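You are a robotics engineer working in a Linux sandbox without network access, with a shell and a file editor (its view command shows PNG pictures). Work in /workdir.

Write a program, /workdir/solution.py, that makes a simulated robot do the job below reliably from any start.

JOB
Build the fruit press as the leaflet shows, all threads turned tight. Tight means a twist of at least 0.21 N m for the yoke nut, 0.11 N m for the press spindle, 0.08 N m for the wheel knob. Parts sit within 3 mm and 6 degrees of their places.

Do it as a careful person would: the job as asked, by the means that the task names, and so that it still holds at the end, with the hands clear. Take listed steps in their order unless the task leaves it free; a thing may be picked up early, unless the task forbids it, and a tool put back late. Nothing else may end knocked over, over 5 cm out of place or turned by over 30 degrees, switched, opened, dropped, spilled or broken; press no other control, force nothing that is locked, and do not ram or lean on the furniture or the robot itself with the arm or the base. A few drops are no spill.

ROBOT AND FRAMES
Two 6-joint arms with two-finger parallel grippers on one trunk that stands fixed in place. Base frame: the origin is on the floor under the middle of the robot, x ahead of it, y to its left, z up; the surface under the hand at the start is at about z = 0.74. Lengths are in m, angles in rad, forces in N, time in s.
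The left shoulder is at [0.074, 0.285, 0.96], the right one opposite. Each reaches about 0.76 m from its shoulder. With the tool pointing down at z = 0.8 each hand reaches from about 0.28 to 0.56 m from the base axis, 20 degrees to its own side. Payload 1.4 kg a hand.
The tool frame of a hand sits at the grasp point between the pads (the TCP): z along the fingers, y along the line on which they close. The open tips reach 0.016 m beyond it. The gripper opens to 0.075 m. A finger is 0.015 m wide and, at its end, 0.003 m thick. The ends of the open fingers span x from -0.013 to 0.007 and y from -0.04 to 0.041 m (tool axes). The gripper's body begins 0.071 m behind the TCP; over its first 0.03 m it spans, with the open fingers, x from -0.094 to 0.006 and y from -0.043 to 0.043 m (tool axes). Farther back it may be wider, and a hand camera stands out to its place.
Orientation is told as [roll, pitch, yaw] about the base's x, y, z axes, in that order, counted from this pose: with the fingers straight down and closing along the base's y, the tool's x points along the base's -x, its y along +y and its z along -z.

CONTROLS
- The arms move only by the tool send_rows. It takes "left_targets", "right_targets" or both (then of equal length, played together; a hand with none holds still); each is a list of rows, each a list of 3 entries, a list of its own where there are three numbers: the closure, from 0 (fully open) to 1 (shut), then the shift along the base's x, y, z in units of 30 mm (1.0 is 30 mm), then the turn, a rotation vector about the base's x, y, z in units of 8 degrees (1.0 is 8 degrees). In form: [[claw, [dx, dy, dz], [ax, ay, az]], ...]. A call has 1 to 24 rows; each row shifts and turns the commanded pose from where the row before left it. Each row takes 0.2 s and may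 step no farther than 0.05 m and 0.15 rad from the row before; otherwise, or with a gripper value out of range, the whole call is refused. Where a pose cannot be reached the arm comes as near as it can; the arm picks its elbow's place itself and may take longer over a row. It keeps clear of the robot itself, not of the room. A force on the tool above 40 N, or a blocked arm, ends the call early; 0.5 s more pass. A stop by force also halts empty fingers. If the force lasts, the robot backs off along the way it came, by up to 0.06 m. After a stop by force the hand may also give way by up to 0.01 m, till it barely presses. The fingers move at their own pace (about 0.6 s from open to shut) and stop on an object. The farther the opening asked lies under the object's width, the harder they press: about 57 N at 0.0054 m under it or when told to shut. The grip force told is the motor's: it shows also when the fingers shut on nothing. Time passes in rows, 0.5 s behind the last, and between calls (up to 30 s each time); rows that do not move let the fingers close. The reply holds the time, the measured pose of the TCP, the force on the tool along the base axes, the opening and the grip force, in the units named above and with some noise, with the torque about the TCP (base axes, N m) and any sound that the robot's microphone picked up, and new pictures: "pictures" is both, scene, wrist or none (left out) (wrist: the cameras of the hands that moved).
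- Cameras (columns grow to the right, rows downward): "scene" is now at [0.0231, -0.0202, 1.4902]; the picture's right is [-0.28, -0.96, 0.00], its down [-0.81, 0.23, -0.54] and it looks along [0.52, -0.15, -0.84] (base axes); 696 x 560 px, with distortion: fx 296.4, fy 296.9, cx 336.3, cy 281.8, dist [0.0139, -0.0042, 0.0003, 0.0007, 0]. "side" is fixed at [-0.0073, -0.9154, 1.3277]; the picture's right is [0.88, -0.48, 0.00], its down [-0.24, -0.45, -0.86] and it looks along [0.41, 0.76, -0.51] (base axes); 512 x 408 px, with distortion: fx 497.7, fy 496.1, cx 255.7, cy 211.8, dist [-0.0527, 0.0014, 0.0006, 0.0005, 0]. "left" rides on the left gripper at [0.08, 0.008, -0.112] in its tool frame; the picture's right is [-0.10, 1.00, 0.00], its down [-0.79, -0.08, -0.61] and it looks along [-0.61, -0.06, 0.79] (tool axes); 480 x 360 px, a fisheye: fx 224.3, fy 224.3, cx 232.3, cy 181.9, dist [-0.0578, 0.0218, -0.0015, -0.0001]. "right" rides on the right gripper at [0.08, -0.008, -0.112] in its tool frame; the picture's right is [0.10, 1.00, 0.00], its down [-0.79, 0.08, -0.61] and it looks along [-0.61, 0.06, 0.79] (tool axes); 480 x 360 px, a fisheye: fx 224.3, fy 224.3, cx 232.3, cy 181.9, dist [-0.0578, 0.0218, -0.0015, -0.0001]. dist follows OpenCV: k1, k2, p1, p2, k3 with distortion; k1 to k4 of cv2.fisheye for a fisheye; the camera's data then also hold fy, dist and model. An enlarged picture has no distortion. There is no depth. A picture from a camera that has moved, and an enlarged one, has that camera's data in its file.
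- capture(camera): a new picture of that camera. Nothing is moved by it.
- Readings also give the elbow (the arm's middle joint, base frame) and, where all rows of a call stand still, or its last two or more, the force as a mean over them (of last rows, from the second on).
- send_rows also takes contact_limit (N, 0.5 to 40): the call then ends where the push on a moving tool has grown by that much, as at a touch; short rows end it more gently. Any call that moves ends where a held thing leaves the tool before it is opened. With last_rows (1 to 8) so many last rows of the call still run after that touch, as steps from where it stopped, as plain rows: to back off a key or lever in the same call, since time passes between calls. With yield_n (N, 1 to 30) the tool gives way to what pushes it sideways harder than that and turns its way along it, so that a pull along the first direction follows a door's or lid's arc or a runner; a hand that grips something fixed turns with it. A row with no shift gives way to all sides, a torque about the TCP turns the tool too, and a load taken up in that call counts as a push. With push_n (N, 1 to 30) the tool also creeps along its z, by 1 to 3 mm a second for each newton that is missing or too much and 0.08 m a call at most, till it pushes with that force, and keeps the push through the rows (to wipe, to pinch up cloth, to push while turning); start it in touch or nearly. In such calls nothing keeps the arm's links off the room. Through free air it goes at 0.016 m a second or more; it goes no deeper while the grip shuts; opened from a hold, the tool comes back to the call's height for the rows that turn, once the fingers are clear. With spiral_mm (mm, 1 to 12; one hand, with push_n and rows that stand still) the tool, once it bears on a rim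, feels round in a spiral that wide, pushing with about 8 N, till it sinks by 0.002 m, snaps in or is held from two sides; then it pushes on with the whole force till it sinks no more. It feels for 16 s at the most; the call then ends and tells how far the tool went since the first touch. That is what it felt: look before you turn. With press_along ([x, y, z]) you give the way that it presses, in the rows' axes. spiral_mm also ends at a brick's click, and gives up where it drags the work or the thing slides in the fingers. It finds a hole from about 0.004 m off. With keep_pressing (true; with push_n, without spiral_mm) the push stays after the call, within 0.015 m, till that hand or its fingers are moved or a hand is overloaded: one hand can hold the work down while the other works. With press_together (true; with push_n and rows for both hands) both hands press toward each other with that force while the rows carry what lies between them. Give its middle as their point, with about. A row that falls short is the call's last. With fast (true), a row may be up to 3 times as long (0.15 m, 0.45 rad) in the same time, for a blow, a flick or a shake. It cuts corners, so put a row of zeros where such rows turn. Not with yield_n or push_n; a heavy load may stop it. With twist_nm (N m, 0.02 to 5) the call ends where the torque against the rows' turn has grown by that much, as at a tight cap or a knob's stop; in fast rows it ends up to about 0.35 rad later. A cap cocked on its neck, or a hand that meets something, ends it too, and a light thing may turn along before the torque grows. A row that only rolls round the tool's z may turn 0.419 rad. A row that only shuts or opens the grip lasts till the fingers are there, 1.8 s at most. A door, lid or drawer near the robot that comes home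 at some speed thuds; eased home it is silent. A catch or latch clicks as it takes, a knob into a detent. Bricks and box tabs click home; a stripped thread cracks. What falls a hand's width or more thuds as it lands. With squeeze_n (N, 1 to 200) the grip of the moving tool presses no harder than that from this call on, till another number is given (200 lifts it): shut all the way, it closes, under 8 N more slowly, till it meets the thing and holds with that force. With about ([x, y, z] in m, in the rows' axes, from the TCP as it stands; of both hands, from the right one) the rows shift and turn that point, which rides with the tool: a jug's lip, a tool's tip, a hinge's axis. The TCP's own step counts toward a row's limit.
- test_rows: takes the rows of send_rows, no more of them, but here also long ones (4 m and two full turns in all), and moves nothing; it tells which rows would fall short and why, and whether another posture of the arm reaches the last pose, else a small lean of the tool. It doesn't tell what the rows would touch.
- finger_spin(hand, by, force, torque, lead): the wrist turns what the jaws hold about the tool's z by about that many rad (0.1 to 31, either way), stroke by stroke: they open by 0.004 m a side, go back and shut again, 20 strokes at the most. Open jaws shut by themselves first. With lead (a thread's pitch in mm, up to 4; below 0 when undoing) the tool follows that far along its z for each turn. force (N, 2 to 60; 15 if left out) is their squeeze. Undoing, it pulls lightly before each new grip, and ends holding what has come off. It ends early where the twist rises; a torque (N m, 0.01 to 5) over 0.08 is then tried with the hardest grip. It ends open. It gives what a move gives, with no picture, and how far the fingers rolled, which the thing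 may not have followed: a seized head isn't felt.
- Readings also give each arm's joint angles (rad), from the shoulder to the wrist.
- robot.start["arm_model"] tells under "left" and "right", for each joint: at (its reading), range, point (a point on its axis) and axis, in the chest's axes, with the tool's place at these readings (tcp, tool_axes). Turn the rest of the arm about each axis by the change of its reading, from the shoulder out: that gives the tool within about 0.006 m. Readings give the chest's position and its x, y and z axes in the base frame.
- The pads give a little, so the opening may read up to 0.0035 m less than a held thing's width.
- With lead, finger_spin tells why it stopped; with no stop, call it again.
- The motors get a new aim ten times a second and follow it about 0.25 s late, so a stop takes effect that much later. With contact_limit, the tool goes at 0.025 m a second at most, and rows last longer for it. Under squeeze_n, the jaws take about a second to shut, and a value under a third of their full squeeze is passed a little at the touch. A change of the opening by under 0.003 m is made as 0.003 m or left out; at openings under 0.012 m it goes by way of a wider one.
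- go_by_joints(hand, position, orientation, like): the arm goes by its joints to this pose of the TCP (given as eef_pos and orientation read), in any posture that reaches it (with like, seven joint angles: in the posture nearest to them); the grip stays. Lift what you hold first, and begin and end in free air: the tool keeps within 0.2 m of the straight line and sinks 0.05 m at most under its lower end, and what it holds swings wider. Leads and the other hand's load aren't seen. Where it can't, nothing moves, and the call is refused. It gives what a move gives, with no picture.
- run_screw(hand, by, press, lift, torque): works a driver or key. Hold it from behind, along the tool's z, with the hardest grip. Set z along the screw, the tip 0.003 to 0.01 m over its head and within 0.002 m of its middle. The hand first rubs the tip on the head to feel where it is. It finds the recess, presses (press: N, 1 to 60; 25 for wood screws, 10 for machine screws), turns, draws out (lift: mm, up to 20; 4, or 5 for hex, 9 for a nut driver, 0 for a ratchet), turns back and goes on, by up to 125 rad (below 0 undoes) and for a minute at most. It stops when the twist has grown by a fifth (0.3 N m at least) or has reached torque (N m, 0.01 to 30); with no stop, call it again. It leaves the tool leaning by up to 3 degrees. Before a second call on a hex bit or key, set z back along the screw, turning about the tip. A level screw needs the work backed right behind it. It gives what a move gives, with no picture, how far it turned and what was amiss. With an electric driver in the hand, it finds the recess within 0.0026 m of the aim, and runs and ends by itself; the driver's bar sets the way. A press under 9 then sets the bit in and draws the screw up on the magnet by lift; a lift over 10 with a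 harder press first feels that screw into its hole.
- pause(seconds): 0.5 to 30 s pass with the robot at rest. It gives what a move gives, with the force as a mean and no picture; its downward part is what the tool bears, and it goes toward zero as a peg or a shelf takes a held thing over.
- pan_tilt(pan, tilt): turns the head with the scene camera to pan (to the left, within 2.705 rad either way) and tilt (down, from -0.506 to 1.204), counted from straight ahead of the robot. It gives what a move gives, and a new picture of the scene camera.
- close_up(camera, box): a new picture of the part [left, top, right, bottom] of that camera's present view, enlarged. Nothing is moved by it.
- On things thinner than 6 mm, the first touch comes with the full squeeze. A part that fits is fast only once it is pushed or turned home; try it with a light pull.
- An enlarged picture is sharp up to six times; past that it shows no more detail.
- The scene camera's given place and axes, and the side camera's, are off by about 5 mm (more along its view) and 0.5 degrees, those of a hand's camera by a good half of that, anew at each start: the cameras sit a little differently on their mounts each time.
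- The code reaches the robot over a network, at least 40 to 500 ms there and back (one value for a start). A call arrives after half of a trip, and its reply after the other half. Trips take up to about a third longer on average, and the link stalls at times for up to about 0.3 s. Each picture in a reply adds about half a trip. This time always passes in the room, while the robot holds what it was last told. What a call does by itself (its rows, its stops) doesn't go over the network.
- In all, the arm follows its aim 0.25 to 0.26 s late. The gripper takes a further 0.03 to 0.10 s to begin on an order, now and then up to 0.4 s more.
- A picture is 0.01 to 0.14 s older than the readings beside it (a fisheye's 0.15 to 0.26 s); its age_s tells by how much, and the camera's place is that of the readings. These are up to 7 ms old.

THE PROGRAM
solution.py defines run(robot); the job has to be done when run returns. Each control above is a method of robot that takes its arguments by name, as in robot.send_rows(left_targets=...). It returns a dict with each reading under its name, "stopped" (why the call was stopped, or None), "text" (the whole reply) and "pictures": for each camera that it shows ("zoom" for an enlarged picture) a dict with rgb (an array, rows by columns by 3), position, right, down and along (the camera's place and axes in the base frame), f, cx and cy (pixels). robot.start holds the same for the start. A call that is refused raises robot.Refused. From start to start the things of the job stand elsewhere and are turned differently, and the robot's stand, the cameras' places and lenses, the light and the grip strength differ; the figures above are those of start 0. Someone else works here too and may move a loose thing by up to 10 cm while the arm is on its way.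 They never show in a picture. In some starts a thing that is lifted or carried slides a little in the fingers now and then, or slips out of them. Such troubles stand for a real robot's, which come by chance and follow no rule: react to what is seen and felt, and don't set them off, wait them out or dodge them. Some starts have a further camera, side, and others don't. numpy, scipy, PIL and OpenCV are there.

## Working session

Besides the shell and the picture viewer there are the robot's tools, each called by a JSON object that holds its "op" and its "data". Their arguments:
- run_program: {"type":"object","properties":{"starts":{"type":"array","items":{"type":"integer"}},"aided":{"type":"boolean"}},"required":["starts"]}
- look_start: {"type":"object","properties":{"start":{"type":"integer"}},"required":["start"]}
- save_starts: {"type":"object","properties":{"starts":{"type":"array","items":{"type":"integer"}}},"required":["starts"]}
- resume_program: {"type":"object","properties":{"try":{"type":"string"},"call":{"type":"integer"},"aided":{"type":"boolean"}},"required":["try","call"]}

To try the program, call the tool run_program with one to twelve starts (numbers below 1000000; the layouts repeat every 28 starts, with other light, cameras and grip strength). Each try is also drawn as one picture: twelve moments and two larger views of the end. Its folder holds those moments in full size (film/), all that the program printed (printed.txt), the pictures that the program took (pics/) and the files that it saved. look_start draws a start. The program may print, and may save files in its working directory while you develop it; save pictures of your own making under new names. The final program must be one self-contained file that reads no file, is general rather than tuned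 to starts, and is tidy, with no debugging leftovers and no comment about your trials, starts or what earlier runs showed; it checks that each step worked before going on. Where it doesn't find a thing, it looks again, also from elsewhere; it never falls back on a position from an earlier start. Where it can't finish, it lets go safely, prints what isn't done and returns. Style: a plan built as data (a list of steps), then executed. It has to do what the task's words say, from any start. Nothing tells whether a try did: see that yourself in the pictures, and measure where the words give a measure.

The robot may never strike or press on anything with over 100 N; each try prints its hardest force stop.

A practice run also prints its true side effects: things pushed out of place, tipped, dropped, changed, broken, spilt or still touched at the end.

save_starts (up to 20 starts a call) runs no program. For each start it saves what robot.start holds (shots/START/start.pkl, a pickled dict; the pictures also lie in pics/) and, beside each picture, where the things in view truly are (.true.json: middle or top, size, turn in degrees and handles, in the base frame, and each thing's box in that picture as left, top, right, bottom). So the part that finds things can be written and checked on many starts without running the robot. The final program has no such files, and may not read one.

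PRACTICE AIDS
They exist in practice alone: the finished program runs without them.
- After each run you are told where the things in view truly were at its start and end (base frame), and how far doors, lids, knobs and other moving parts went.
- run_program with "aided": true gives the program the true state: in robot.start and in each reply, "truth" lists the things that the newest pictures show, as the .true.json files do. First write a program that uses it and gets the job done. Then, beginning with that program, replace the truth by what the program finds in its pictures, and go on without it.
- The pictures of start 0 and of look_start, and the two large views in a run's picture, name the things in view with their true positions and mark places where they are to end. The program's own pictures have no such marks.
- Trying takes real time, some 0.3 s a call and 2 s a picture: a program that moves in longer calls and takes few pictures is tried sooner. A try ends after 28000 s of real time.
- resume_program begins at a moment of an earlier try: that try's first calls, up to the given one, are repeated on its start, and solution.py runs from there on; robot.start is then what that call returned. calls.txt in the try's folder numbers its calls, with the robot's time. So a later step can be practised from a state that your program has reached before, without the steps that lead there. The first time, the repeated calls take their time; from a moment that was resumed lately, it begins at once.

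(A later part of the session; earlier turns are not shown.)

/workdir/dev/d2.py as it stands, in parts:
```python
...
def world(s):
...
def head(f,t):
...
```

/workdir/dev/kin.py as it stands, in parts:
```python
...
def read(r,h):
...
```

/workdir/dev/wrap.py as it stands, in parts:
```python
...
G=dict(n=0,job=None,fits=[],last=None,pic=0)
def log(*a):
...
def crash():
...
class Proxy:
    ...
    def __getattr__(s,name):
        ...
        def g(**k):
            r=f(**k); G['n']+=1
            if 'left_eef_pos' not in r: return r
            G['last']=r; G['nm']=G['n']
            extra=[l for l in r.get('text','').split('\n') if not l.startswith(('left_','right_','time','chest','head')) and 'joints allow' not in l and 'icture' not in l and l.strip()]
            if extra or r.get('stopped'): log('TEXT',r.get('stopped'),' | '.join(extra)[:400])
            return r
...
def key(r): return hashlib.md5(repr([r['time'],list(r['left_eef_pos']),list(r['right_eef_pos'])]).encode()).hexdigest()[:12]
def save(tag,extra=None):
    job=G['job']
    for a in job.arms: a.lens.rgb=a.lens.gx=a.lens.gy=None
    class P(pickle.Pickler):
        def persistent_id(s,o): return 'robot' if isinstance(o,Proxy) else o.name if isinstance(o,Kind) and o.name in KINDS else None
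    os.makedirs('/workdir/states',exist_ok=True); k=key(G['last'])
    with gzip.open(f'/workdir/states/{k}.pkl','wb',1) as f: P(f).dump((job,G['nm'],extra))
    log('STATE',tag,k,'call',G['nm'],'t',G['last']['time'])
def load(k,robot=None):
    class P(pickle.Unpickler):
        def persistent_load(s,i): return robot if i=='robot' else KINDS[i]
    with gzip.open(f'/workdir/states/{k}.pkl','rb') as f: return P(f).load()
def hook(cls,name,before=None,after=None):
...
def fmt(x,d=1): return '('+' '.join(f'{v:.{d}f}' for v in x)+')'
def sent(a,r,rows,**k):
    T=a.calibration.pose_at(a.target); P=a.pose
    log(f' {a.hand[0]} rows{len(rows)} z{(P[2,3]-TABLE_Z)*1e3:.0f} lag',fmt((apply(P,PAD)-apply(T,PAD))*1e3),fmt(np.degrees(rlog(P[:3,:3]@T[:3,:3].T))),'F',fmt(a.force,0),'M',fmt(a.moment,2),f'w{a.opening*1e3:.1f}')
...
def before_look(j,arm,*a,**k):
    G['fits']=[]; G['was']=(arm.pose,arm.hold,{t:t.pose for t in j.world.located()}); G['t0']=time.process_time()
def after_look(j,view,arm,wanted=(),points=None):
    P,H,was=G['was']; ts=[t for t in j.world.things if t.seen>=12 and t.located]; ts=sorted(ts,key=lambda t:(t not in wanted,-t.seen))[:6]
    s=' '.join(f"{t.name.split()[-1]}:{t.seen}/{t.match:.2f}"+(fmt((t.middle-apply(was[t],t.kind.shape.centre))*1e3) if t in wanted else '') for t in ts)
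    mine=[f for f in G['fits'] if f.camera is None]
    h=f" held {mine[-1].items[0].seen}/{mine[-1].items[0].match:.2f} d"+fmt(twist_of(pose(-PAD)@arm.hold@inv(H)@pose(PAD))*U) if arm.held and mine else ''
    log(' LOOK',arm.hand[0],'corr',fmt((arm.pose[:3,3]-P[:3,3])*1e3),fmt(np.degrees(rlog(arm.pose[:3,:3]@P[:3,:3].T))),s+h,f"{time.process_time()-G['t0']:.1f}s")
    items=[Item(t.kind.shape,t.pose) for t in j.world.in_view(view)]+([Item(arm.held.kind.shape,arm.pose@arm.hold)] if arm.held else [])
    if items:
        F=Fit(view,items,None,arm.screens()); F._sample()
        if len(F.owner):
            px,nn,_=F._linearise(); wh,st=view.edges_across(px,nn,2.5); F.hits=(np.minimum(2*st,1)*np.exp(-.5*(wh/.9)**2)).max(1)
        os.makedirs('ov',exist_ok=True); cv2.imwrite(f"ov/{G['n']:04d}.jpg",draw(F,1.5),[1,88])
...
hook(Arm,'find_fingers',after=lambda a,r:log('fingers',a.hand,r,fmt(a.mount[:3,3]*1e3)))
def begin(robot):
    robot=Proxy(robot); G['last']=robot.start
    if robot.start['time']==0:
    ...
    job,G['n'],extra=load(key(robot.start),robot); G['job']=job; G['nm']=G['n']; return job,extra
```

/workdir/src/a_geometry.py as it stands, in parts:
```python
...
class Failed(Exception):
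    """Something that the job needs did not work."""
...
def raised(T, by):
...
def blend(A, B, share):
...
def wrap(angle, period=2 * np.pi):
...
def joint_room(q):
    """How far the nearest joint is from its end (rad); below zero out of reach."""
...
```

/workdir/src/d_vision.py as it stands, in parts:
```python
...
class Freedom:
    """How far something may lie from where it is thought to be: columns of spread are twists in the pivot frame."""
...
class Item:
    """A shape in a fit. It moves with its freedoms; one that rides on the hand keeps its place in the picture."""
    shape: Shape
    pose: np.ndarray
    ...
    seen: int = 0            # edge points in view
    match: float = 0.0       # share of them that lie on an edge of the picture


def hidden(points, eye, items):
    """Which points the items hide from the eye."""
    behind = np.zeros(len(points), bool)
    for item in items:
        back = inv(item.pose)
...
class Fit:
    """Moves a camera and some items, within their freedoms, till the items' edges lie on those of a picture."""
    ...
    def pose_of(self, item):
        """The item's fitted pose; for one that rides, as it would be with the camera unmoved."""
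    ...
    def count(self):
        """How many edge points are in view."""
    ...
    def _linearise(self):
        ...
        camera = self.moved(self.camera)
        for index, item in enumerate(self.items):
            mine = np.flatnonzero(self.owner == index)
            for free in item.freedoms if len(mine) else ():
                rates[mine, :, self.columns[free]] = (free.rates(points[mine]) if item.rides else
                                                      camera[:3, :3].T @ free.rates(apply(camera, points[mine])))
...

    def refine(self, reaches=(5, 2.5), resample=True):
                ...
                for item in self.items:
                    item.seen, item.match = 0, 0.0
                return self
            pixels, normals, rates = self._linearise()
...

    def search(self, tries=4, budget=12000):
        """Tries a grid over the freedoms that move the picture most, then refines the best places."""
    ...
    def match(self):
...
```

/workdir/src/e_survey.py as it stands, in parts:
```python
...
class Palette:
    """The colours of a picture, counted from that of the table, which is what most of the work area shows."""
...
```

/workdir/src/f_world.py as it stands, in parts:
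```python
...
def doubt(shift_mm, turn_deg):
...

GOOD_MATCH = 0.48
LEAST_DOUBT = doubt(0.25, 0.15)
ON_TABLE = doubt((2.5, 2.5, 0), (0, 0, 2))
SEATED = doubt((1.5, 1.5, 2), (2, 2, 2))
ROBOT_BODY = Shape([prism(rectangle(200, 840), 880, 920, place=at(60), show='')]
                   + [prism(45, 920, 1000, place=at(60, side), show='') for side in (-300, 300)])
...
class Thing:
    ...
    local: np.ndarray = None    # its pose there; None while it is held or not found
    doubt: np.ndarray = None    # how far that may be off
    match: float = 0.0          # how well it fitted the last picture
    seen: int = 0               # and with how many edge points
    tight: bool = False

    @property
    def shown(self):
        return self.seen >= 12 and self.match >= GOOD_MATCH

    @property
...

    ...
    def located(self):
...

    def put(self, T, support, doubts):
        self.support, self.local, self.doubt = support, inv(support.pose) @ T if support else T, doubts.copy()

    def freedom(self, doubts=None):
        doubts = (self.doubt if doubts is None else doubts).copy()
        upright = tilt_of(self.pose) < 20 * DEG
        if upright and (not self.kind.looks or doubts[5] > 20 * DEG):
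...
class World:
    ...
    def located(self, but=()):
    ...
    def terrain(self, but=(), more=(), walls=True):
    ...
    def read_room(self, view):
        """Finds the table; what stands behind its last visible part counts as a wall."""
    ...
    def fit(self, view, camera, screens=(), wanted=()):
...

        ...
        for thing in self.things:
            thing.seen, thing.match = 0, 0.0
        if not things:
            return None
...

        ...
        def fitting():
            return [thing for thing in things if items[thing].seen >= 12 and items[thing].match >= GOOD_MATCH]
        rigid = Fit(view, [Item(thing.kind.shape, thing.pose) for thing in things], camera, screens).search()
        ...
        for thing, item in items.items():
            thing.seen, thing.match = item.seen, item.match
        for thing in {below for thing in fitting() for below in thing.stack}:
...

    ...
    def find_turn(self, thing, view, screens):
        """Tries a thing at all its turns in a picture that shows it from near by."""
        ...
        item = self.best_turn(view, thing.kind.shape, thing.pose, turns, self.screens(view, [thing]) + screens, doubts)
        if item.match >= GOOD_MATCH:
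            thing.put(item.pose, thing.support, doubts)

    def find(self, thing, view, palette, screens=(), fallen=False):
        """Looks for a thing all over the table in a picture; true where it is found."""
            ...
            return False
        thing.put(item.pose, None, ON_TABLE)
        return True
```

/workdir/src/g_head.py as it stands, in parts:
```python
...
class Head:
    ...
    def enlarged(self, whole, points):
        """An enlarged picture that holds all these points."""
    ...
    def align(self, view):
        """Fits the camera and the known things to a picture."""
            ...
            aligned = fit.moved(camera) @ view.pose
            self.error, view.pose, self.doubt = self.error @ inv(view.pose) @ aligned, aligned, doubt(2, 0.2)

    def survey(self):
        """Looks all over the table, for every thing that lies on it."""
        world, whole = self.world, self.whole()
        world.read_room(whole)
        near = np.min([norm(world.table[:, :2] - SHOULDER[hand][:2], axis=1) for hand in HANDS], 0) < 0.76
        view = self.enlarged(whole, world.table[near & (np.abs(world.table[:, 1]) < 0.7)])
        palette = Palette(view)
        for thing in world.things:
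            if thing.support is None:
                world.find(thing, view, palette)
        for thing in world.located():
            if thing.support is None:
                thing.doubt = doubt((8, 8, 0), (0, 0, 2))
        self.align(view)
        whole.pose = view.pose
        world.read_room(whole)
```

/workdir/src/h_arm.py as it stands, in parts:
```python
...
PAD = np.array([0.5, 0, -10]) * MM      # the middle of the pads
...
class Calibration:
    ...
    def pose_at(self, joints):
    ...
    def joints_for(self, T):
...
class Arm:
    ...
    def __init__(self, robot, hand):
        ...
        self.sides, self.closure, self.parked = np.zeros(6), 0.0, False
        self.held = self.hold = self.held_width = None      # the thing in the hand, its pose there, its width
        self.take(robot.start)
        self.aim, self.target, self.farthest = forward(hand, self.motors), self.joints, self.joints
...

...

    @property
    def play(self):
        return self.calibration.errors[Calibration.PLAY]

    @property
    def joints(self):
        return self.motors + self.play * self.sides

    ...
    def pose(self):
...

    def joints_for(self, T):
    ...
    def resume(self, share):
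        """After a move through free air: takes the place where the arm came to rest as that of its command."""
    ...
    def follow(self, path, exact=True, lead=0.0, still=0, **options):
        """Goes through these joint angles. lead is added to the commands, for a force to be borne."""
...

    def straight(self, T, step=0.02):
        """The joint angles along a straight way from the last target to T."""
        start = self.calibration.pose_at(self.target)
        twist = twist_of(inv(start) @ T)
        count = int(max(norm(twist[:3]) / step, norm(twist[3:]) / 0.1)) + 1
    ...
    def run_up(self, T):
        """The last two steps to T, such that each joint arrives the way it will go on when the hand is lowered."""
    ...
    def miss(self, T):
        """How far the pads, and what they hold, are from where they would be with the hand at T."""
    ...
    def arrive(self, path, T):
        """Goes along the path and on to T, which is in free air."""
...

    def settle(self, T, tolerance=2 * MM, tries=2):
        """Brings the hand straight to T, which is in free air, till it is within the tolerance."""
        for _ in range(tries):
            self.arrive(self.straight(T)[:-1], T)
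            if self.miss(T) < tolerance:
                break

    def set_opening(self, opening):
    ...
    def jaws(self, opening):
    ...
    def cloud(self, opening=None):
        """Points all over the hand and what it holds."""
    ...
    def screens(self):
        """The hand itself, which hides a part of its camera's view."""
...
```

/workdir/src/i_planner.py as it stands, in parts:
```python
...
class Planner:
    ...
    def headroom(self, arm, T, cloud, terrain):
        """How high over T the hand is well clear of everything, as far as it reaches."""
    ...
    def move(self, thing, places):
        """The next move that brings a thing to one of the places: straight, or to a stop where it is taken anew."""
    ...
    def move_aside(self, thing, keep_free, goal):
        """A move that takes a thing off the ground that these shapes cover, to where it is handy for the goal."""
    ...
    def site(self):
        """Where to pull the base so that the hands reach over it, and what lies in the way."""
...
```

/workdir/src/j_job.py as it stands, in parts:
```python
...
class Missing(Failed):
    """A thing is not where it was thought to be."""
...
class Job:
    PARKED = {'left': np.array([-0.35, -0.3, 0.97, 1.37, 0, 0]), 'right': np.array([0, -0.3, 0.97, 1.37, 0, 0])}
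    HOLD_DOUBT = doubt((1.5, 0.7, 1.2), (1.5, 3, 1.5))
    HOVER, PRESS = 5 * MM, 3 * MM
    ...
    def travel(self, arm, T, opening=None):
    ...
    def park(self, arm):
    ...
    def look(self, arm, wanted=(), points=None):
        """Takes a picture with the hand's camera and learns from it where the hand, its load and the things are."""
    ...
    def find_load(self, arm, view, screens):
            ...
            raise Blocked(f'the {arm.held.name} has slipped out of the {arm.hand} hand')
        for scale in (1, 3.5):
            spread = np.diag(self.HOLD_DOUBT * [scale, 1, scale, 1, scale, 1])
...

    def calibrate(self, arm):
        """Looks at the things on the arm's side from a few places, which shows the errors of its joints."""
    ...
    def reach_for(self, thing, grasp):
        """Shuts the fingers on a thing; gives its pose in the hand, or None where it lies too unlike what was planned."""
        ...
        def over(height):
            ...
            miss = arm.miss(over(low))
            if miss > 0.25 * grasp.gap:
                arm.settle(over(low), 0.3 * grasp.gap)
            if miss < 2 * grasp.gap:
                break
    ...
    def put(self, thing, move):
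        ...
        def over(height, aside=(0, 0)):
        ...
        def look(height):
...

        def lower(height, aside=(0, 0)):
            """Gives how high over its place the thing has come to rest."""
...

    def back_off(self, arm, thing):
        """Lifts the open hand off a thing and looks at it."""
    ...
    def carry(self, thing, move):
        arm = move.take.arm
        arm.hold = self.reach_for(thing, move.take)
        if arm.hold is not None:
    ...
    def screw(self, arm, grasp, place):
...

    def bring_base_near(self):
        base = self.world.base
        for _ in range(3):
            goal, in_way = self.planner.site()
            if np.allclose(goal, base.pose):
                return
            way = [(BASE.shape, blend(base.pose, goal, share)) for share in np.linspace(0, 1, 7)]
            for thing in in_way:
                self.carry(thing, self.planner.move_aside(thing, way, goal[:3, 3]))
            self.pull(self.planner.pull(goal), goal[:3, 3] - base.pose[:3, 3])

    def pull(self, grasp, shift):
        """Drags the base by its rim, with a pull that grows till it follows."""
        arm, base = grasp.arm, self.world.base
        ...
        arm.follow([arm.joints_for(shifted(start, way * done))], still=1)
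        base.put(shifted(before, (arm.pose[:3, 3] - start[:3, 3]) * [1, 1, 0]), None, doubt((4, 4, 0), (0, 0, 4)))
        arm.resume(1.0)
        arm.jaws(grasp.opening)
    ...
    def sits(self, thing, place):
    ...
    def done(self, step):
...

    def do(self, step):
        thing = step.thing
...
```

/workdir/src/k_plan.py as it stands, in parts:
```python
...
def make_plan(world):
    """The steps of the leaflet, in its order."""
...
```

```bash
cd /workdir
python3 - <<'EOF'
def sub(f,a,b):
    s=open(f).read(); assert s.count(a)==1,(f,a,s.count(a)); open(f,'w').write(s.replace(a,b))
# vision: direction-wise match
sub('src/d_vision.py',"""    match: float = 0.0       # share of them that lie on an edge of the picture
""","""    match: float = 0.0       # share of them that lie on an edge of the picture
    weakest: float = 0.0     # the same for the direction of edges that fits worst

    @property
    def fits(self):
        return self.seen >= 12 and self.match >= 0.48 and self.weakest >= 0.36
""")
sub('src/d_vision.py',"""                    item.seen, item.match = 0, 0.0
""","""                    item.seen, item.match, item.weakest = 0, 0.0, 0.0
""")
sub('src/d_vision.py',"""        for index, item in enumerate(self.items):
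            mine = self.hits[self.owner == index]
            item.seen, item.match = len(mine), mine.mean() if len(mine) else 0.0
""","""        facing = (normals @ [np.cos(np.arange(12) * np.pi / 12), np.sin(np.arange(12) * np.pi / 12)]) ** 4
        for index, item in enumerate(self.items):
            mine = self.owner == index
            item.seen, item.match = mine.sum(), self.hits[mine].sum() / max(mine.sum(), 1)
            item.weakest = ((self.hits[mine] @ facing[mine] + 4 * item.match) / (facing[mine].sum(0) + 4)).min()
""")
f='src/f_world.py'
sub(f,"GOOD_MATCH = 0.48\n","")
sub(f,"SEATED = doubt((1.5, 1.5, 2), (2, 2, 2))\n","")
sub(f,"""    doubt: np.ndarray = None    # how far that may be off
    match: float = 0.0          # how well it fitted the last picture
    seen: int = 0               # and with how many edge points
    tight: bool = False

    @property
    def shown(self):
        return self.seen >= 12 and self.match >= GOOD_MATCH
""","""    slack: np.ndarray = None    # how freely it lies there
    doubt: np.ndarray = None    # how far its pose may be off
    sighting: Item = None       # how it fitted the last picture
    tight: bool = False

    def __post_init__(self):
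        self.doubt = self.slack

    @property
    def shown(self):
        return self.sighting is not None and self.sighting.fits
""")
sub(f,"""    def put(self, T, support, doubts):
        self.support, self.local, self.doubt = support, inv(support.pose) @ T if support else T, doubts.copy()

    def freedom(self, doubts=None):
        doubts = (self.doubt if doubts is None else doubts).copy()
""","""    def put(self, T, support, slack):
        self.support, self.local = support, inv(support.pose) @ T if support else T
        self.slack = self.doubt = slack

    def loosen(self, share):
        self.doubt = np.maximum(self.doubt, share * self.slack)

    def freedom(self):
        doubts = self.doubt.copy()
""")
sub(f,"""            thing.seen, thing.match = 0, 0.0
""","""            thing.sighting = None
""")
sub(f,"if items[thing].seen >= 12 and items[thing].match >= GOOD_MATCH]","if items[thing].fits]")
sub(f,"thing.seen, thing.match = item.seen, item.match","thing.sighting = item")
sub(f,"        if item.match >= GOOD_MATCH:\n","        if item.fits:\n")
f='src/h_arm.py'
sub(f,"""    def settle(self, T, tolerance=2 * MM, tries=2):
        \"\"\"Brings the hand straight to T, which is in free air, till it is within the tolerance.\"\"\"
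        for _ in range(tries):
            self.arrive(self.straight(T)[:-1], T)
            if self.miss(T) < tolerance:
                break
""","""    def come_down(self, T, height=12 * MM):
        \"\"\"Goes to that height over T, or as high as it reaches, and from there slowly down to T.\"\"\"
        line = self.joints_for(np.array([raised(T, z) for z in np.arange(0, height + MM, 3 * MM)]))
        line = line[:max(1, np.argmax(np.r_[joint_room(line), -1] < 0))]
        top = self.calibration.pose_at(line[-1])
        now = self.calibration.pose_at(self.target)
        way = self.straight(raised(now, min(top[2, 3] - now[2, 3], 0.012)), 6 * MM) if now[2, 3] < top[2, 3] - 4 * MM else []
        self.follow([*way, *self.straight(top, start=way[-1:])[:-1], self.run_up(top)[0], *line[::-1]], still=1)

    def settle(self, T, tolerance, tries=2):
        \"\"\"Brings the hand to T, which is in free air, till it is within the tolerance.\"\"\"
        for _ in range(tries):
            if self.miss(T) > tolerance:
                self.come_down(T)
                self.resume(0.3 if self.miss(T) < 2.5 * MM else 0.7)
""")
sub(f,"""    def straight(self, T, step=0.02):
        \"\"\"The joint angles along a straight way from the last target to T.\"\"\"
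        start = self.calibration.pose_at(self.target)
""","""    def straight(self, T, step=0.02, start=()):
        \"\"\"The joint angles along a straight way to T from the last target, or from the end of the path start.\"\"\"
        start = self.calibration.pose_at([self.target, *start][-1])
""")
sub(f,"""        self.held = self.hold = self.held_width = None      # the thing in the hand, its pose there, its width
""","""        self.held = self.held_width = None      # the thing in the hand, and its width between the pads
        self.hold = self.first_hold = None      # its pose in the hand: as last seen, and as it was taken
""")
f='src/j_job.py'
sub(f,"HOLD_DOUBT = doubt((1.5, 0.7, 1.2), (1.5, 3, 1.5))","""HOLD_DOUBTS = (doubt((1.5, 0.5, 0.3), (1, 2, 1)), doubt((4, 0.7, 4), (2, 8, 2)))      # as taken; after a slide""")
a=open(f).read(); i=a.index("        for scale in (1, 3.5):"); j=a.index("    def calibrate")
a=a[:i]+'''        for doubts, hold in zip(self.HOLD_DOUBTS, (arm.first_hold, arm.hold)):
            item = Item(arm.held.kind.shape, arm.pose @ hold, (Freedom(arm.pose @ pose(PAD), np.diag(doubts)),))
            fit = Fit(view, [item], None, screens).search()
            if item.fits and np.abs(fit.amounts).max() < 3:
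                arm.hold = inv(arm.pose) @ fit.pose_of(item)
                arm.first_hold = arm.first_hold if doubts is self.HOLD_DOUBTS[0] else arm.hold
                return

    def sight(self, arm, thing, points):
        """A look that has to show the thing, or something that rests on it."""
        def shows(points, share):
            for link in thing.stack:
                link.loosen(share)
            view = self.look(arm, thing.stack, points)
            if thing.doubt[5] > 20 * DEG:
                self.world.find_turn(thing, view, arm.screens())
            return any(other.shown for other in self.world.things if thing in other.stack)
        if not (shows(points, 0.4) or shows(points, 1.5) or shows(None, 4)):
            raise Missing(thing)

'''+a[j:]
a=a.replace("""            if miss > 0.25 * grasp.gap:
                arm.settle(over(low), 0.3 * grasp.gap)
""","""            arm.settle(over(low), 0.3 * grasp.gap)
""")
i=a.index("        def lower(height"); j=a.index("    def back_off")
a=a[:i]+'''        def height():
            return (arm.pose @ arm.hold)[2, 3] - place.entry[2, 3]
        top = max([0, *(gate for gate, _ in place.gates)]) + self.HOVER
        high = max(top, self.planner.headroom(arm, over(0), arm.cloud(), self.world.terrain()))
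        self.travel(arm, over(high))
        look(high)
        aside = (0, 0)
        for gate, play in place.gates or ((0, 5 * MM),):
            for attempt, probe in enumerate(self.PROBES):
                aside = np.array(probe) * min(play, 1.2 * MM)
                if attempt % 4 == 0 and (play < 3 * MM or attempt):
                    arm.settle(over(gate + self.HOVER), 2 * MM)
                    look(gate + self.HOVER)
                depth = min(7 * MM, gate + self.PRESS)
                arm.come_down(over(gate - depth, aside), depth + 9 * MM)
                if gate < 2 * MM or height() < gate - min(3.5 * MM, gate / 2):
                    break
            else:
                raise Failed(f'the {thing.name} does not go in')
        for press in (self.PRESS, 3 * self.PRESS):
            if height() > MM or press == self.PRESS:
                arm.follow(arm.straight(over(-press, aside), 4 * MM), still=1)
        if height() > 2.5 * MM:
            raise Failed(f'the {thing.name} does not go all the way down')
        if place.thread:
            self.screw(arm, grasp, place)
        self.release(arm, grasp.opening, place.pose @ fold, place)
        self.back_off(arm, thing)

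    def release(self, arm, opening, T, place):
        arm.resume(1.0)
        arm.jaws(opening)
        arm.held.put(T, place.support, place.slack)
        arm.held = None

'''+a[j:]
a=a.replace("arm.hold = self.reach_for(thing, move.take)","arm.hold = arm.first_hold = self.reach_for(thing, move.take)")
a=a.replace("None, doubt((4, 4, 0), (0, 0, 4)))\n","None, ON_TABLE)\n        base.loosen(2)\n")
open(f,'w').write(a)
sub('src/i_planner.py','''    @property
    def entry(self):''','''    @property
    def slack(self):
        play = min([play for _, play in self.gates], default=0) / MM
        return doubt((play, play, 0.4), (1.5, 1.5, 2)) if self.support else ON_TABLE

    @property
    def entry(self):''')
f='dev/wrap.py'
sub(f,"ts=[t for t in j.world.things if t.seen>=12 and t.located]; ts=sorted(ts,key=lambda t:(t not in wanted,-t.seen))[:6]","ts=[t for t in j.world.things if t.sighting and t.sighting.seen>=12 and t.located]; ts=sorted(ts,key=lambda t:(t not in wanted,-t.sighting.seen))[:4]")
sub(f,"{t.seen}/{t.match:.2f}\"","{ms(t.sighting)}\"")
sub(f,"{mine[-1].items[0].seen}/{mine[-1].items[0].match:.2f} d","{ms(mine[-1].items[0])} d")
sub(f,"def sent(","def ms(i): return f'{i.seen}/{i.match*100:.0f}/{i.weakest*100:.0f}'\ndef sent(")
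sub(f,"def save(tag,extra=None):","def save(tag,extra=None,path=None):")
sub(f,"    with gzip.open(f'/workdir/states/{k}.pkl','wb',1) as f: P(f).dump((job,G['nm'],extra))\n    log(","    with gzip.open(path or f'/workdir/states/{k}.pkl','wb',1) as f: P(f).dump((job,G['nm'],extra))\n    if not path: log(")
sub(f,"gzip.open(f'/workdir/states/{k}.pkl','rb')","gzip.open(k if '/' in k else f'/workdir/states/{k}.pkl','rb')")
sub(f,"    G['fits']=[]; G['was']","    if isinstance(arm.robot,Proxy): os.makedirs('looks',exist_ok=True); save('',(arm,a,k),f\"looks/{G['n']+1:04d}.pkl\")\n    G['fits']=[]; G['was']")
sub(f,"            if 'left_eef_pos' not in r: return r\n","            if 'left_eef_pos' not in r:\n                os.makedirs('looks',exist_ok=True); p=dict(next(iter(r['pictures'].values()))); p['rgb']=cv2.imencode('.png',p['rgb'])[1]; pickle.dump(p,open(f\"looks/{G['n']:04d}.pic\",'wb')); return r\n")
s=open(f).read()+'''
def START(): return int(os.getcwd().split('start')[-1].split('_')[0])
class Replay:
    def __init__(s,d,n): s.d,s.n=d,n
    def pic(s):
        p=pickle.load(open(f'{s.d}/looks/{s.n:04d}.pic','rb')); p['rgb']=cv2.imdecode(p['rgb'],1); s.n+=1; return p
    def capture(s,camera): return {'pictures':{camera:s.pic()}}
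    def close_up(s,**k): return {'pictures':{'zoom':s.pic()}}
def replay(d,n):
    job,_,(arm,a,k)=load(f'{d}/looks/{n:04d}.pkl',Replay(d,n)); G['job']=job; G['n']=n; return job,arm,a,k
'''
open(f,'w').write(s)
EOF
grep -n "GOOD_MATCH\|SEATED\|\.seen\b" src/f_world.py src/j_job.py src/g_head.py src/i_planner.py; df -h /workdir | tail -1; du -sh states runs
cat > solution.py <<'EOF'
import sys
sys.path.insert(0,'/workdir/dev')
from wrap import *
def run(robot):
    try:
        job,extra=begin(robot)
        job.bring_base_near()
        plan=make_plan(job.world)
        for step in plan[:12] if START() in (2,3) else plan[:1]+plan[12:]:
            log('STEP',step.text); job.do(step)
    except Exception: crash()
EOF
```

```text
src/f_world.py:191:            if thing in things and items[thing].seen >= 12 and thing not in fitting():
src/f_world.py:248:                if DEBUG: print(thing.name,item.pose[:2,3],round(item.match,2),round(share,2),item.seen,whole,round(free,2))
src/f_world.py:249:                if item.seen > 0.4 * whole and share > 0.3 and free > 0.85 and item.match + 0.4 * share > best[0]:
/dev/vda        252G  2.5G   79G   4% /
2.2M	states
494M	runs
```

```bash
cd /workdir; cat > dev/ed.py <<'EOF'
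def sub(f,a,b):
    f='/workdir/src/'+f if '/' not in f else f
    s=open(f).read(); assert s.count(a)==1,(f,a,s.count(a)); open(f,'w').write(s.replace(a,b))
def between(f,a,b,new):
    f='/workdir/src/'+f if '/' not in f else f
    s=open(f).read(); assert s.count(a)==1,(f,a,s.count(a)); i=s.index(a); j=s.index(b,i+1) if b else len(s); open(f,'w').write(s[:i]+new+s[j:])
EOF
cd dev; python3 - <<'EOF'
from ed import *
between('g_head.py','    def survey(self):',None,'''    def survey(self):
        """Checks the things that lie on the table, and looks all over it for those that are not where they were."""
        world, whole, first = self.world, self.whole(), self.world.table is None
        if first:
            world.read_room(whole)
        near = np.min([norm(world.table[:, :2] - SHOULDER[hand][:2], axis=1) for hand in HANDS], 0) < 0.76
        view = self.enlarged(whole, world.table[near & (np.abs(world.table[:, 1]) < 0.7)])
        self.align(view)
        doubted = {thing: thing.local for thing in world.located() if thing.support is None
                   and thing.sighting and thing.sighting.seen >= 12 and thing.sighting.match < 0.35}
        for thing in doubted:
            thing.local = None
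        palette = Palette(view)
        for thing in world.things:
            if thing.support is None and thing.local is None:
                if world.find(thing, view, palette, fallen=not first):
                    thing.loosen(3)
                else:
                    thing.local = doubted.get(thing)
        if first:
            self.align(view)
            whole.pose = view.pose
            world.read_room(whole)
''')
sub('g_head.py','doubt(2, 0.2)','doubt(4, 0.4)')
between('j_job.py','    def do(self, step):',None,'''    def find_again(self, thing):
        """Looks for a thing that is not where it was; or for what it rests on, if that has gone with it."""
        gone = next(link for link in thing.stack if link is thing or not link.shown)
        gone.support = gone.local = None
        for arm in self.arms:
            self.park(arm)
        self.head.survey()
        if not gone.located:
            raise Failed(f'the {gone.name} cannot be found')

    def persist(self, action, tries=6):
        """Repeats an action, with what it takes to make up for a mishap, till it tells that it is done."""
        for _ in range(tries):
            try:
                if action():
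                    return
            except Missing as missing:
                self.find_again(missing.thing)
        raise Failed('too many attempts')

    def do(self, step):
        thing = step.thing
        free = [place for place in step.places
                if not any(self.sits(other, place) for other in self.world.things if other is not thing)]

        def attempt():
            self.carry(thing, self.planner.move(thing, free))
            return self.done(step)
        self.persist(attempt)
''')
between('j_job.py','    def bring_base_near(self):','    def pull(','''    def bring_base_near(self):
        """One move toward having the base where the hands reach over it; true once it is there."""
        base = self.world.base
        goal, in_way = self.planner.site()
        if in_way:
            way = [(BASE.shape, blend(base.pose, goal, share)) for share in np.linspace(0, 1, 7)]
            self.carry(in_way[0], self.planner.move_aside(in_way[0], way, goal[:3, 3]))
        elif not np.allclose(goal, base.pose):
            self.pull(self.planner.pull(goal), goal[:3, 3] - base.pose[:3, 3])
        else:
            return True

''')
s=open('wrap.py').read()
s=s.replace("def begin(robot):","hook(Job,'find_again',lambda j,t:log('MISSING',t.name),lambda j,r,t:log('FOUND',fmt(t.pose[:3,3]*1e3,0)))\ndef begin(robot):")
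open('wrap.py','w').write(s)
EOF
cd ..; sed -i 's/job.bring_base_near()/job.persist(job.bring_base_near,12)/' solution.py; cat > dev/sm.py <<'EOF'
import sys,re
# compact summary of a run's log: one line per carry
for d in sys.argv[1:]:
    print('==',d); cur=None; out=[]
    for l in open(d+'/log.txt'):
        m=re.match(r'\[(\d+)\] (.*)',l)
        if not m:
            if re.match(r'\w+[.\w]*: ',l): out.append('  !'+l.strip()[:150])
            continue
        n,t=int(m[1]),m[2]
        if t.startswith('CARRY'): cur=dict(n=n,looks=0,moves=0,put=None); out.append(f"{n} "+re.sub(r' (tilt|gaps|cost)','',t[6:].split(' to ')[0])+(' >table' if 'to table' in t else ' >home' if ('to rack' in t or 'to holder' in t) else ''))
        elif t.startswith('STATE put') and cur: cur['put']=n; cur['looks0']=cur['looks']; out[-1]+=f' put@{t.split()[4]}'
        elif t.startswith('STATE carry'): out[-1]+=f' @{t.split()[4]}'
        elif t.startswith('STATE screw'): out[-1]+=f' screw@{t.split()[4]}'
        elif t.startswith(' LOOK') and cur: cur['looks']+=1
        elif t.startswith('PLACED'): out[-1]+=f" calls {(cur['put'] or n)-cur['n']}+{n-(cur['put'] or n)} looks {cur['looks']} "+t[t.index('('):]
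        elif t.startswith(('PULL','MISSING','FOUND','TEXT','missing','NOTE','SCREW')) and t!='missing []': out.append(f'  {n} {t[:130]}')
    print('\n'.join(out))
EOF
```

```text
(no output)
```

{"op": "run_program", "data": {"starts": [2,5,3,0]}}

```text
start 2: the program ran to its end; ended at 157 s after 107 calls; force stops 0; side effects: none; picture: runs/017_start2/film.png
truly, at the start (base frame, m): press base middle [0.446, -0.197, 0.826], turned -91.0 degrees; sieve base middle [0.41, 0.061, 0.749], turned -99.0 degrees; beech stave middle [0.225, -0.325, 0.786], turned -19.0 degrees; beech stave middle [0.207, -0.377, 0.786], turned -19.0 degrees; beech stave middle [0.189, -0.429, 0.786], turned -19.0 degrees; beech stave middle [0.171, -0.481, 0.786], turned -19.0 degrees; beech stave middle [0.153, -0.533, 0.786], turned -19.0 degrees; beech stave middle [0.277, -0.343, 0.786], turned -19.0 degrees; beech stave middle [0.26, -0.395, 0.786], turned -19.0 degrees; beech stave middle [0.242, -0.447, 0.786], turned -19.0 degrees; beech stave middle [0.224, -0.499, 0.786], turned -19.0 degrees; beech stave middle [0.206, -0.551, 0.786], turned -19.0 degrees; top hoop middle [0.598, 0.056, 0.747], turned 101.0 degrees; press block middle [0.489, -0.438, 0.782], turned -177.0 degrees; thrust cap middle [0.255, -0.255, 0.748], turned -90.0 degrees; press yoke middle [0.321, -0.468, 0.752], turned -97.0 degrees
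truly, at the end (base frame, m): press base middle [0.426, -0.19, 0.826], turned -94.0 degrees; sieve base middle [0.439, -0.19, 0.771], turned -94.0 degrees; beech stave middle [0.225, -0.325, 0.786], turned -19.0 degrees; beech stave middle [0.207, -0.377, 0.786], turned -19.0 degrees; beech stave middle [0.189, -0.429, 0.786], turned -19.0 degrees; beech stave middle [0.171, -0.481, 0.786], turned -19.0 degrees; beech stave middle [0.153, -0.533, 0.786], turned -19.0 degrees; beech stave middle [0.465, -0.232, 0.803], turned -58.0 degrees; beech stave middle [0.259, -0.395, 0.786], turned -20.0 degrees; beech stave middle [0.242, -0.447, 0.786], turned -19.0 degrees; beech stave middle [0.224, -0.499, 0.786], turned -19.0 degrees; beech stave middle [0.206, -0.551, 0.786], turned -19.0 degrees; top hoop middle [0.598, 0.056, 0.747], turned 101.0 degrees; press block middle [0.489, -0.438, 0.782], turned -177.0 degrees; thrust cap middle [0.255, -0.255, 0.748], turned -90.0 degrees; press yoke middle [0.321, -0.468, 0.752], turned -97.0 degrees
[107] another exception occurred: |  | Traceback (most recent call last): | File "solution.py", line 10, in run | log('STEP',step.text); job.do(step) | File "/workdir/src/j_job.py", line 281, in do | self.persist(attempt) | File "/workdir/src/j_job.py", line 270, in persist | self.find_again(missing.thing) | File "/workdir/src/j_job.py", line 261, in find_again | raise Failed(f'the {gone.name} cannot be found') | lib.Failed: the stave 9 cannot be found

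start 5: the program ran to its end; ended at 75 s after 42 calls; force stops 0; side effects: none; picture: runs/017_start5/film.png
truly, at the start (base frame, m): press base middle [0.42, -0.23, 0.826], turned -109.0 degrees; sieve base middle [0.43, 0.038, 0.749], turned -111.0 degrees; beech stave middle [0.214, -0.414, 0.786], turned -17.0 degrees; beech stave middle [0.198, -0.466, 0.786], turned -17.0 degrees; beech stave middle [0.181, -0.519, 0.786], turned -17.0 degrees; beech stave middle [0.165, -0.571, 0.786], turned -17.0 degrees; beech stave middle [0.149, -0.624, 0.786], turned -17.0 degrees; beech stave middle [0.267, -0.43, 0.786], turned -17.0 degrees; beech stave middle [0.251, -0.483, 0.786], turned -17.0 degrees; beech stave middle [0.235, -0.535, 0.786], turned -17.0 degrees; beech stave middle [0.219, -0.588, 0.786], turned -17.0 degrees; beech stave middle [0.202, -0.64, 0.786], turned -17.0 degrees; top hoop middle [0.555, -0.082, 0.747], turned -118.0 degrees; press block middle [0.437, -0.461, 0.782], turned -91.0 degrees; thrust cap middle [0.224, -0.26, 0.748], turned 135.0 degrees; press yoke middle [0.32, -0.497, 0.752], turned -100.0 degrees
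truly, at the end (base frame, m): press base middle [0.42, -0.23, 0.826], turned -109.0 degrees; sieve base middle [0.431, -0.235, 0.771], turned -73.0 degrees; beech stave middle [0.214, -0.414, 0.786], turned -17.0 degrees; beech stave middle [0.198, -0.466, 0.786], turned -17.0 degrees; beech stave middle [0.181, -0.519, 0.786], turned -17.0 degrees; beech stave middle [0.165, -0.571, 0.786], turned -17.0 degrees; beech stave middle [0.149, -0.624, 0.786], turned -17.0 degrees; beech stave middle [0.267, -0.43, 0.786], turned -17.0 degrees; beech stave middle [0.251, -0.483, 0.786], turned -17.0 degrees; beech stave middle [0.235, -0.535, 0.786], turned -17.0 degrees; beech stave middle [0.219, -0.588, 0.786], turned -17.0 degrees; beech stave middle [0.202, -0.64, 0.786], turned -17.0 degrees; top hoop middle [0.555, -0.082, 0.747], turned -118.0 degrees; press block middle [0.451, -0.45, 0.782], turned -95.0 degrees; thrust cap middle [0.224, -0.26, 0.748], turned 135.0 degrees; press yoke middle [0.32, -0.497, 0.752], turned -100.0 degrees
[42] r(high)) | File "/workdir/src/j_job.py", line 31, in travel | arm.follow(up) | File "/workdir/src/h_arm.py", line 161, in follow | self._send(rows + [[self.closure, [0, 0, 0], [0, 0, 0]]] * still, **options) | File "/workdir/src/h_arm.py", line 142, in _send | raise Blocked(f"the {self.hand} arm {reply['stopped']}") | lib.Blocked: the right arm stopped in row 6 (right hand): the held thing left the tool; the commanded pose is now the measured one

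start 3: the program ran to its end; ended at 165 s after 84 calls; force stops 0; side effects: fp base is still touched; picture: runs/017_start3/film.png
truly, at the start (base frame, m): press base middle [0.52, -0.077, 0.826], turned -108.0 degrees; sieve base middle [0.502, 0.156, 0.749], turned -109.0 degrees; beech stave middle [0.323, -0.235, 0.786], turned -17.0 degrees; beech stave middle [0.307, -0.288, 0.786], turned -17.0 degrees; beech stave middle [0.291, -0.341, 0.786], turned -17.0 degrees; beech stave middle [0.275, -0.393, 0.786], turned -17.0 degrees; beech stave middle [0.259, -0.446, 0.786], turned -17.0 degrees; beech stave middle [0.376, -0.252, 0.786], turned -17.0 degrees; beech stave middle [0.36, -0.304, 0.786], turned -17.0 degrees; beech stave middle [0.344, -0.357, 0.786], turned -17.0 degrees; beech stave middle [0.328, -0.41, 0.786], turned -17.0 degrees; beech stave middle [0.313, -0.462, 0.786], turned -17.0 degrees; top hoop middle [0.753, 0.199, 0.747], turned -138.0 degrees; press block middle [0.579, -0.389, 0.782], turned 125.0 degrees; thrust cap middle [0.341, -0.133, 0.748], turned -67.0 degrees; press yoke middle [0.425, -0.323, 0.752], turned -106.0 degrees
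truly, at the end (base frame, m): press base middle [0.448, -0.076, 0.826], turned -108.0 degrees; sieve base middle [0.502, 0.156, 0.749], turned -109.0 degrees; beech stave middle [0.323, -0.235, 0.786], turned -17.0 degrees; beech stave middle [0.307, -0.288, 0.786], turned -17.0 degrees; beech stave middle [0.291, -0.341, 0.786], turned -17.0 degrees; beech stave middle [0.275, -0.393, 0.786], turned -17.0 degrees; beech stave middle [0.259, -0.446, 0.786], turned -17.0 degrees; beech stave middle [0.376, -0.252, 0.786], turned -17.0 degrees; beech stave middle [0.36, -0.304, 0.786], turned -17.0 degrees; beech stave middle [0.344, -0.357, 0.786], turned -17.0 degrees; beech stave middle [0.328, -0.41, 0.786], turned -17.0 degrees; beech stave middle [0.313, -0.462, 0.786], turned -17.0 degrees; top hoop middle [0.753, 0.199, 0.747], turned -138.0 degrees; press block middle [0.579, -0.389, 0.782], turned 125.0 degrees; thrust cap middle [0.377, -0.474, 0.748], turned -128.0 degrees; press yoke middle [0.425, -0.323, 0.752], turned -106.0 degrees
[84] oints], lead=jacobian(arm.hand, joints)[:3].T @ way * force / arm.STIFFNESS, still=1) | File "/workdir/src/h_arm.py", line 161, in follow | self._send(rows + [[self.closure, [0, 0, 0], [0, 0, 0]]] * still, **options) | File "/workdir/src/h_arm.py", line 142, in _send | raise Blocked(f"the {self.hand} arm {reply['stopped']}") | lib.Blocked: the right arm stopped in row 2 (right hand): the arm was blocked; the commanded pose is now the measured one

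start 0: the program ran to its end; ended at 113 s after 59 calls; force stops 0; side effects: fp base is still touched; picture: runs/017_start0/film.png
truly, at the start (base frame, m): press base middle [0.521, -0.126, 0.826], turned -106.0 degrees; sieve base middle [0.468, 0.095, 0.749], turned 91.0 degrees; beech stave middle [0.324, -0.293, 0.786], turned -19.0 degrees; beech stave middle [0.306, -0.345, 0.786], turned -19.0 degrees; beech stave middle [0.289, -0.397, 0.786], turned -19.0 degrees; beech stave middle [0.271, -0.449, 0.786], turned -19.0 degrees; beech stave middle [0.254, -0.501, 0.786], turned -19.0 degrees; beech stave middle [0.377, -0.311, 0.786], turned -19.0 degrees; beech stave middle [0.359, -0.363, 0.786], turned -19.0 degrees; beech stave middle [0.342, -0.415, 0.786], turned -19.0 degrees; beech stave middle [0.324, -0.467, 0.786], turned -19.0 degrees; beech stave middle [0.307, -0.519, 0.786], turned -19.0 degrees; top hoop middle [0.692, 0.064, 0.747], turned -122.0 degrees; press block middle [0.55, -0.335, 0.782], turned -47.0 degrees; thrust cap middle [0.349, -0.192, 0.748], turned -121.0 degrees; press yoke middle [0.438, -0.398, 0.752], turned -99.0 degrees
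truly, at the end (base frame, m): press base middle [0.492, -0.13, 0.826], turned -107.0 degrees; sieve base middle [0.468, 0.095, 0.749], turned 91.0 degrees; beech stave middle [0.324, -0.293, 0.786], turned -19.0 degrees; beech stave middle [0.306, -0.345, 0.786], turned -19.0 degrees; beech stave middle [0.289, -0.397, 0.786], turned -19.0 degrees; beech stave middle [0.271, -0.449, 0.786], turned -19.0 degrees; beech stave middle [0.254, -0.501, 0.786], turned -19.0 degrees; beech stave middle [0.377, -0.311, 0.786], turned -19.0 degrees; beech stave middle [0.359, -0.363, 0.786], turned -19.0 degrees; beech stave middle [0.342, -0.415, 0.786], turned -19.0 degrees; beech stave middle [0.324, -0.467, 0.786], turned -19.0 degrees; beech stave middle [0.307, -0.519, 0.786], turned -19.0 degrees; top hoop middle [0.692, 0.064, 0.747], turned -122.0 degrees; press block middle [0.55, -0.335, 0.782], turned -47.0 degrees; thrust cap middle [0.375, -0.527, 0.748], turned -166.0 degrees; press yoke middle [0.438, -0.398, 0.752], turned -99.0 degrees
[59] oints], lead=jacobian(arm.hand, joints)[:3].T @ way * force / arm.STIFFNESS, still=1) | File "/workdir/src/h_arm.py", line 161, in follow | self._send(rows + [[self.closure, [0, 0, 0], [0, 0, 0]]] * still, **options) | File "/workdir/src/h_arm.py", line 142, in _send | raise Blocked(f"the {self.hand} arm {reply['stopped']}") | lib.Blocked: the right arm stopped in row 2 (right hand): the arm was blocked; the commanded pose is now the measured one
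```

```bash
cd /workdir; python3 dev/sm.py runs/017_*
```

```text
== runs/017_start0
10 thrust cap right 0/0 10/10 0.9 >table @6 put@21 calls 11+8 looks 6 (-0.1 1.4 0.0 0.0 0.0 0.0)
29 knob right 0/0 10/10 0.9 >table @28 put@37 calls 8+10 looks 7 (2.5 0.3 0.0 0.0 0.0 -0.0)
  47 PULL (-116.0 -30.6 0.0)
  59 TEXT stopped in row 2 (right hand): the arm was blocked; the commanded pose is now the measured one stops so far: 1 | stopped in r
  !lib.Blocked: the right arm stopped in row 2 (right hand): the arm was blocked; the commanded pose is now the measured one
== runs/017_start2
  13 PULL (-26.9 13.2 0.0)
37 sieve right 0/0 10/10 1.0 @36
  42 MISSING sieve
  49 FOUND (357 -9 740)
49 sieve right 0/0 10/10 0.9 @44 put@55 calls 6+10 looks 5 (0.6 0.1 0.2 0.1 -0.1 0.3)
65 stave 10 right 0/0 10/10 1.1 @64 put@71 calls 6+12 looks 4 (-0.3 -0.0 -0.1 0.5 0.2 -0.3)
83 stave 9 right 0/0 10/10 1.3 @82 calls 6+0 looks 3 (163.6 140.8 -15.2 2.4 -2.2 150.6)
89 stave 9 right 2/0 10/10 1.3 @86
  98 MISSING stave 9
  !lib.Missing: the stave 9 is not where it was
  !lib.Failed: the stave 9 cannot be found
== runs/017_start3
13 thrust cap right 0/0 10/10 0.9 >table @6 put@24 calls 11+8 looks 6 (2.1 1.3 0.0 0.0 0.0 -0.0)
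32 first nut right 20/20 10/10 2.3 >table @31 put@41 calls 9+10 looks 7 (-2.0 2.0 0.0 0.0 0.0 -0.0)
51 second nut right 0/0 10/10 0.9 >table @48 put@59 calls 8+8 looks 5 (-1.3 0.1 0.0 0.0 0.0 -0.0)
  67 PULL (-159.9 -5.5 0.0)
  84 TEXT stopped in row 2 (right hand): the arm was blocked; the commanded pose is now the measured one stops so far: 1 | stopped in r
  !lib.Blocked: the right arm stopped in row 2 (right hand): the arm was blocked; the commanded pose is now the measured one
== runs/017_start5
13 sieve right 0/0 10/10 1.0 @6 put@24 calls 11+11 looks 7 (-1.2 0.4 0.3 -0.1 -0.1 0.2)
35 press block right 0/0 10/10 0.9 @34 put@41
  42 TEXT stopped in row 6 (right hand): the held thing left the tool; the commanded pose is now the measured one stopped in row 6 (rig
  !lib.Blocked: the right arm stopped in row 6 (right hand): the held thing left the tool; the commanded pose is now the measured one
```

```bash
cd /workdir; sed -i "s/^    t=traceback.format_exc(); log(t); print.*/    t=traceback.format_exc(); log(t); print(f\"[{G['n']}]\",t.strip().split('\\\\n')[-1][:100])/" dev/wrap.py; grep -A1 'def crash' dev/wrap.py; for s in 0 3; do grep -A40 PULL runs/017_start$s/log.txt | grep 'w[0-9]\.[0-9]$' | cut -c1-110; done; grep -A22 '^\[83\] CARRY' runs/017_start2/log.txt | cut -c1-150;  python3 mont.py v/a.jpg 3 0.7 $(ls runs/017_start2/ov/00{8[4-9],9[0-9]}.jpg 2>/dev/null| head -6)
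```

```text
def crash():
    t=traceback.format_exc(); log(t); print(f"[{G['n']}]",t.strip().split('\n')[-1][:100])
[53]  r rows1 z40 lag (0.7 0.4 -1.1) (-0.1 -0.1 1.6) F (0 -1 3) M (0.14 -0.03 0.35) w3.8
[54]  r rows4 z38 lag (15.5 4.4 -1.7) (1.6 -2.9 0.6) F (12 2 -4) M (-0.03 0.29 -0.02) w4.0
[55]  r rows3 z38 lag (19.3 5.9 -1.7) (1.9 -3.6 1.0) F (14 2 -3) M (0.23 0.39 0.31) w4.0
[56]  r rows2 z38 lag (17.3 5.6 -2.1) (1.6 -3.5 1.0) F (17 3 -4) M (0.00 0.25 0.00) w4.0
[57]  r rows2 z37 lag (11.2 4.8 -2.5) (1.5 -2.5 0.9) F (17 3 -5) M (0.08 0.22 0.11) w3.8
[58]  r rows2 z38 lag (10.4 5.6 -2.2) (1.5 -2.2 0.6) F (17 4 -2) M (-0.03 0.08 0.05) w3.6
[74]  r rows1 z41 lag (-1.2 -1.2 -0.8) (-0.2 0.0 -1.0) F (2 0 2) M (0.05 0.10 -0.23) w4.6
[75]  r rows3 z43 lag (16.4 1.2 1.9) (1.6 -3.2 -0.1) F (13 1 -1) M (0.08 0.28 0.05) w5.1
[76]  r rows2 z43 lag (19.9 1.1 2.3) (1.7 -3.4 -0.1) F (16 1 -1) M (0.10 0.33 0.09) w5.1
[77]  r rows2 z43 lag (19.6 1.0 1.9) (1.6 -3.6 0.0) F (17 0 -3) M (0.17 0.33 0.06) w5.1
[78]  r rows2 z43 lag (18.5 0.8 2.1) (1.6 -3.3 -0.1) F (19 2 -1) M (0.01 0.21 0.04) w5.1
[79]  r rows2 z43 lag (12.9 1.0 1.7) (1.2 -2.8 -0.4) F (19 0 0) M (0.06 0.06 0.04) w5.1
[80]  r rows2 z43 lag (7.7 0.9 1.7) (0.8 -1.9 -0.7) F (18 1 1) M (0.12 -0.08 0.01) w5.1
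[81]  r rows2 z43 lag (9.8 1.8 2.5) (1.3 -2.2 -0.8) F (19 2 2) M (0.06 -0.04 -0.04) w4.8
[82]  r rows2 z44 lag (9.4 1.9 2.8) (1.4 -2.3 -0.5) F (20 1 1) M (0.18 -0.19 -0.06) w4.8
[83]  r rows2 z44 lag (2.4 2.0 3.3) (1.0 -0.7 -0.7) F (19 1 3) M (0.04 -0.07 -0.03) w4.6
[83] CARRY stave 9 right tilt 0/0 gaps 10/10 cost 1.3 to sieve (-50 0 3)
[83] STATE carry 8b6e7930c1b2 call 82 t 131.3
[84]  r rows1 z130 lag (0.3 -0.8 -1.2) (0.0 -0.4 0.2) F (-0 -0 -0) M (-0.03 -0.05 -0.04) w27.8
[86]  r rows28 z113 lag (-1.5 0.4 -2.1) (-0.3 0.5 -0.3) F (0 -0 1) M (0.05 0.00 -0.06) w27.8
[87]  LOOK r corr (-0.4 -1.9 1.0) (-0.2 0.1 -0.3) rack:258/86/86(0.2 0.5 0.0) 9:255/76/16(0.4 0.3 0.0) 8:150/68/46 yoke:58/99/99 0.2s
[88]  LOOK r corr (0.0 -0.3 0.2) (0.0 0.0 -0.0) 9:264/77/14(1.1 2.9 0.0) rack:259/85/85(1.1 2.9 0.0) 8:125/69/46 yoke:57/100/100 0.2s
[89]  LOOK r corr (0.4 3.7 -0.0) (0.9 -0.1 0.2) rack:327/84/82(-3.2 -4.6 0.0) 9:60/73/39(4.4 13.5 -0.1) yoke:224/80/77 block:178/88/81 0.2s
[89] PLACED stave 9 (163.6 140.8 -15.2 2.4 -2.2 150.6)
[89] CARRY stave 9 right tilt 2/0 gaps 10/10 cost 1.3 to sieve (-50 0 3)
[89] STATE carry e8cbeebf313e call 86 t 139.7
[90]  r rows2 z118 lag (2.8 -0.4 2.7) (-0.2 -0.3 0.3) F (-0 0 -1) M (-0.03 0.01 -0.03) w27.8
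[91]  r rows5 z115 lag (0.7 0.9 -0.2) (0.1 0.2 -0.0) F (-0 0 1) M (0.04 0.00 -0.01) w27.8
[92]  LOOK r corr (-0.2 0.3 -0.6) (0.0 -0.0 0.0) rack:243/67/66(-0.0 0.0 0.0) 9:177/45/10(0.1 -0.1 0.0) yoke:233/86/71 8:83/50/20 0.2s
[93]  LOOK r corr (0.0 -0.0 -0.0) (-0.0 -0.1 0.0) rack:243/66/65(0.1 -0.0 0.0) 9:181/43/19(0.1 -0.0 0.0) yoke:240/86/70 8:71/43/20 0.2s
[94]  LOOK r corr (0.2 -0.9 0.0) (-0.0 -0.1 -0.1) rack:304/80/54(0.4 -0.3 0.0) 9:115/64/48(-0.4 6.6 -0.2) yoke:189/80/72 holder:145/84/80 0.2s
[95]  r rows12 z110 lag (-0.4 0.4 0.1) (0.1 0.2 0.2) F (-0 0 1) M (0.01 0.00 -0.01) w27.8
[96]  r rows4 z87 lag (-0.5 0.1 -0.2) (0.1 0.2 0.2) F (1 -1 0) M (0.04 0.04 0.02) w27.8
[97]  r rows1 z87 lag (-0.9 1.2 -0.4) (0.5 -0.0 0.3) F (-0 0 2) M (-0.03 -0.01 0.01) w0.0
[98]  r rows1 z86 lag (-0.6 0.8 -1.1) (0.2 0.2 0.4) F (0 -0 0) M (0.04 0.04 0.04) w28.0
[98] MISSING stave 9
[99]  r rows3 z128 lag (2.1 -1.3 1.1) (-0.5 -0.9 0.3) F (0 1 -1) M (0.01 -0.01 0.02) w28.0
[100]  r rows16 z548 lag (-1.6 -3.3 4.7) (0.5 -0.8 -0.3) F (1 -1 1) M (0.03 -0.01 -0.01) w28.0
[107] Traceback (most recent call last):
```

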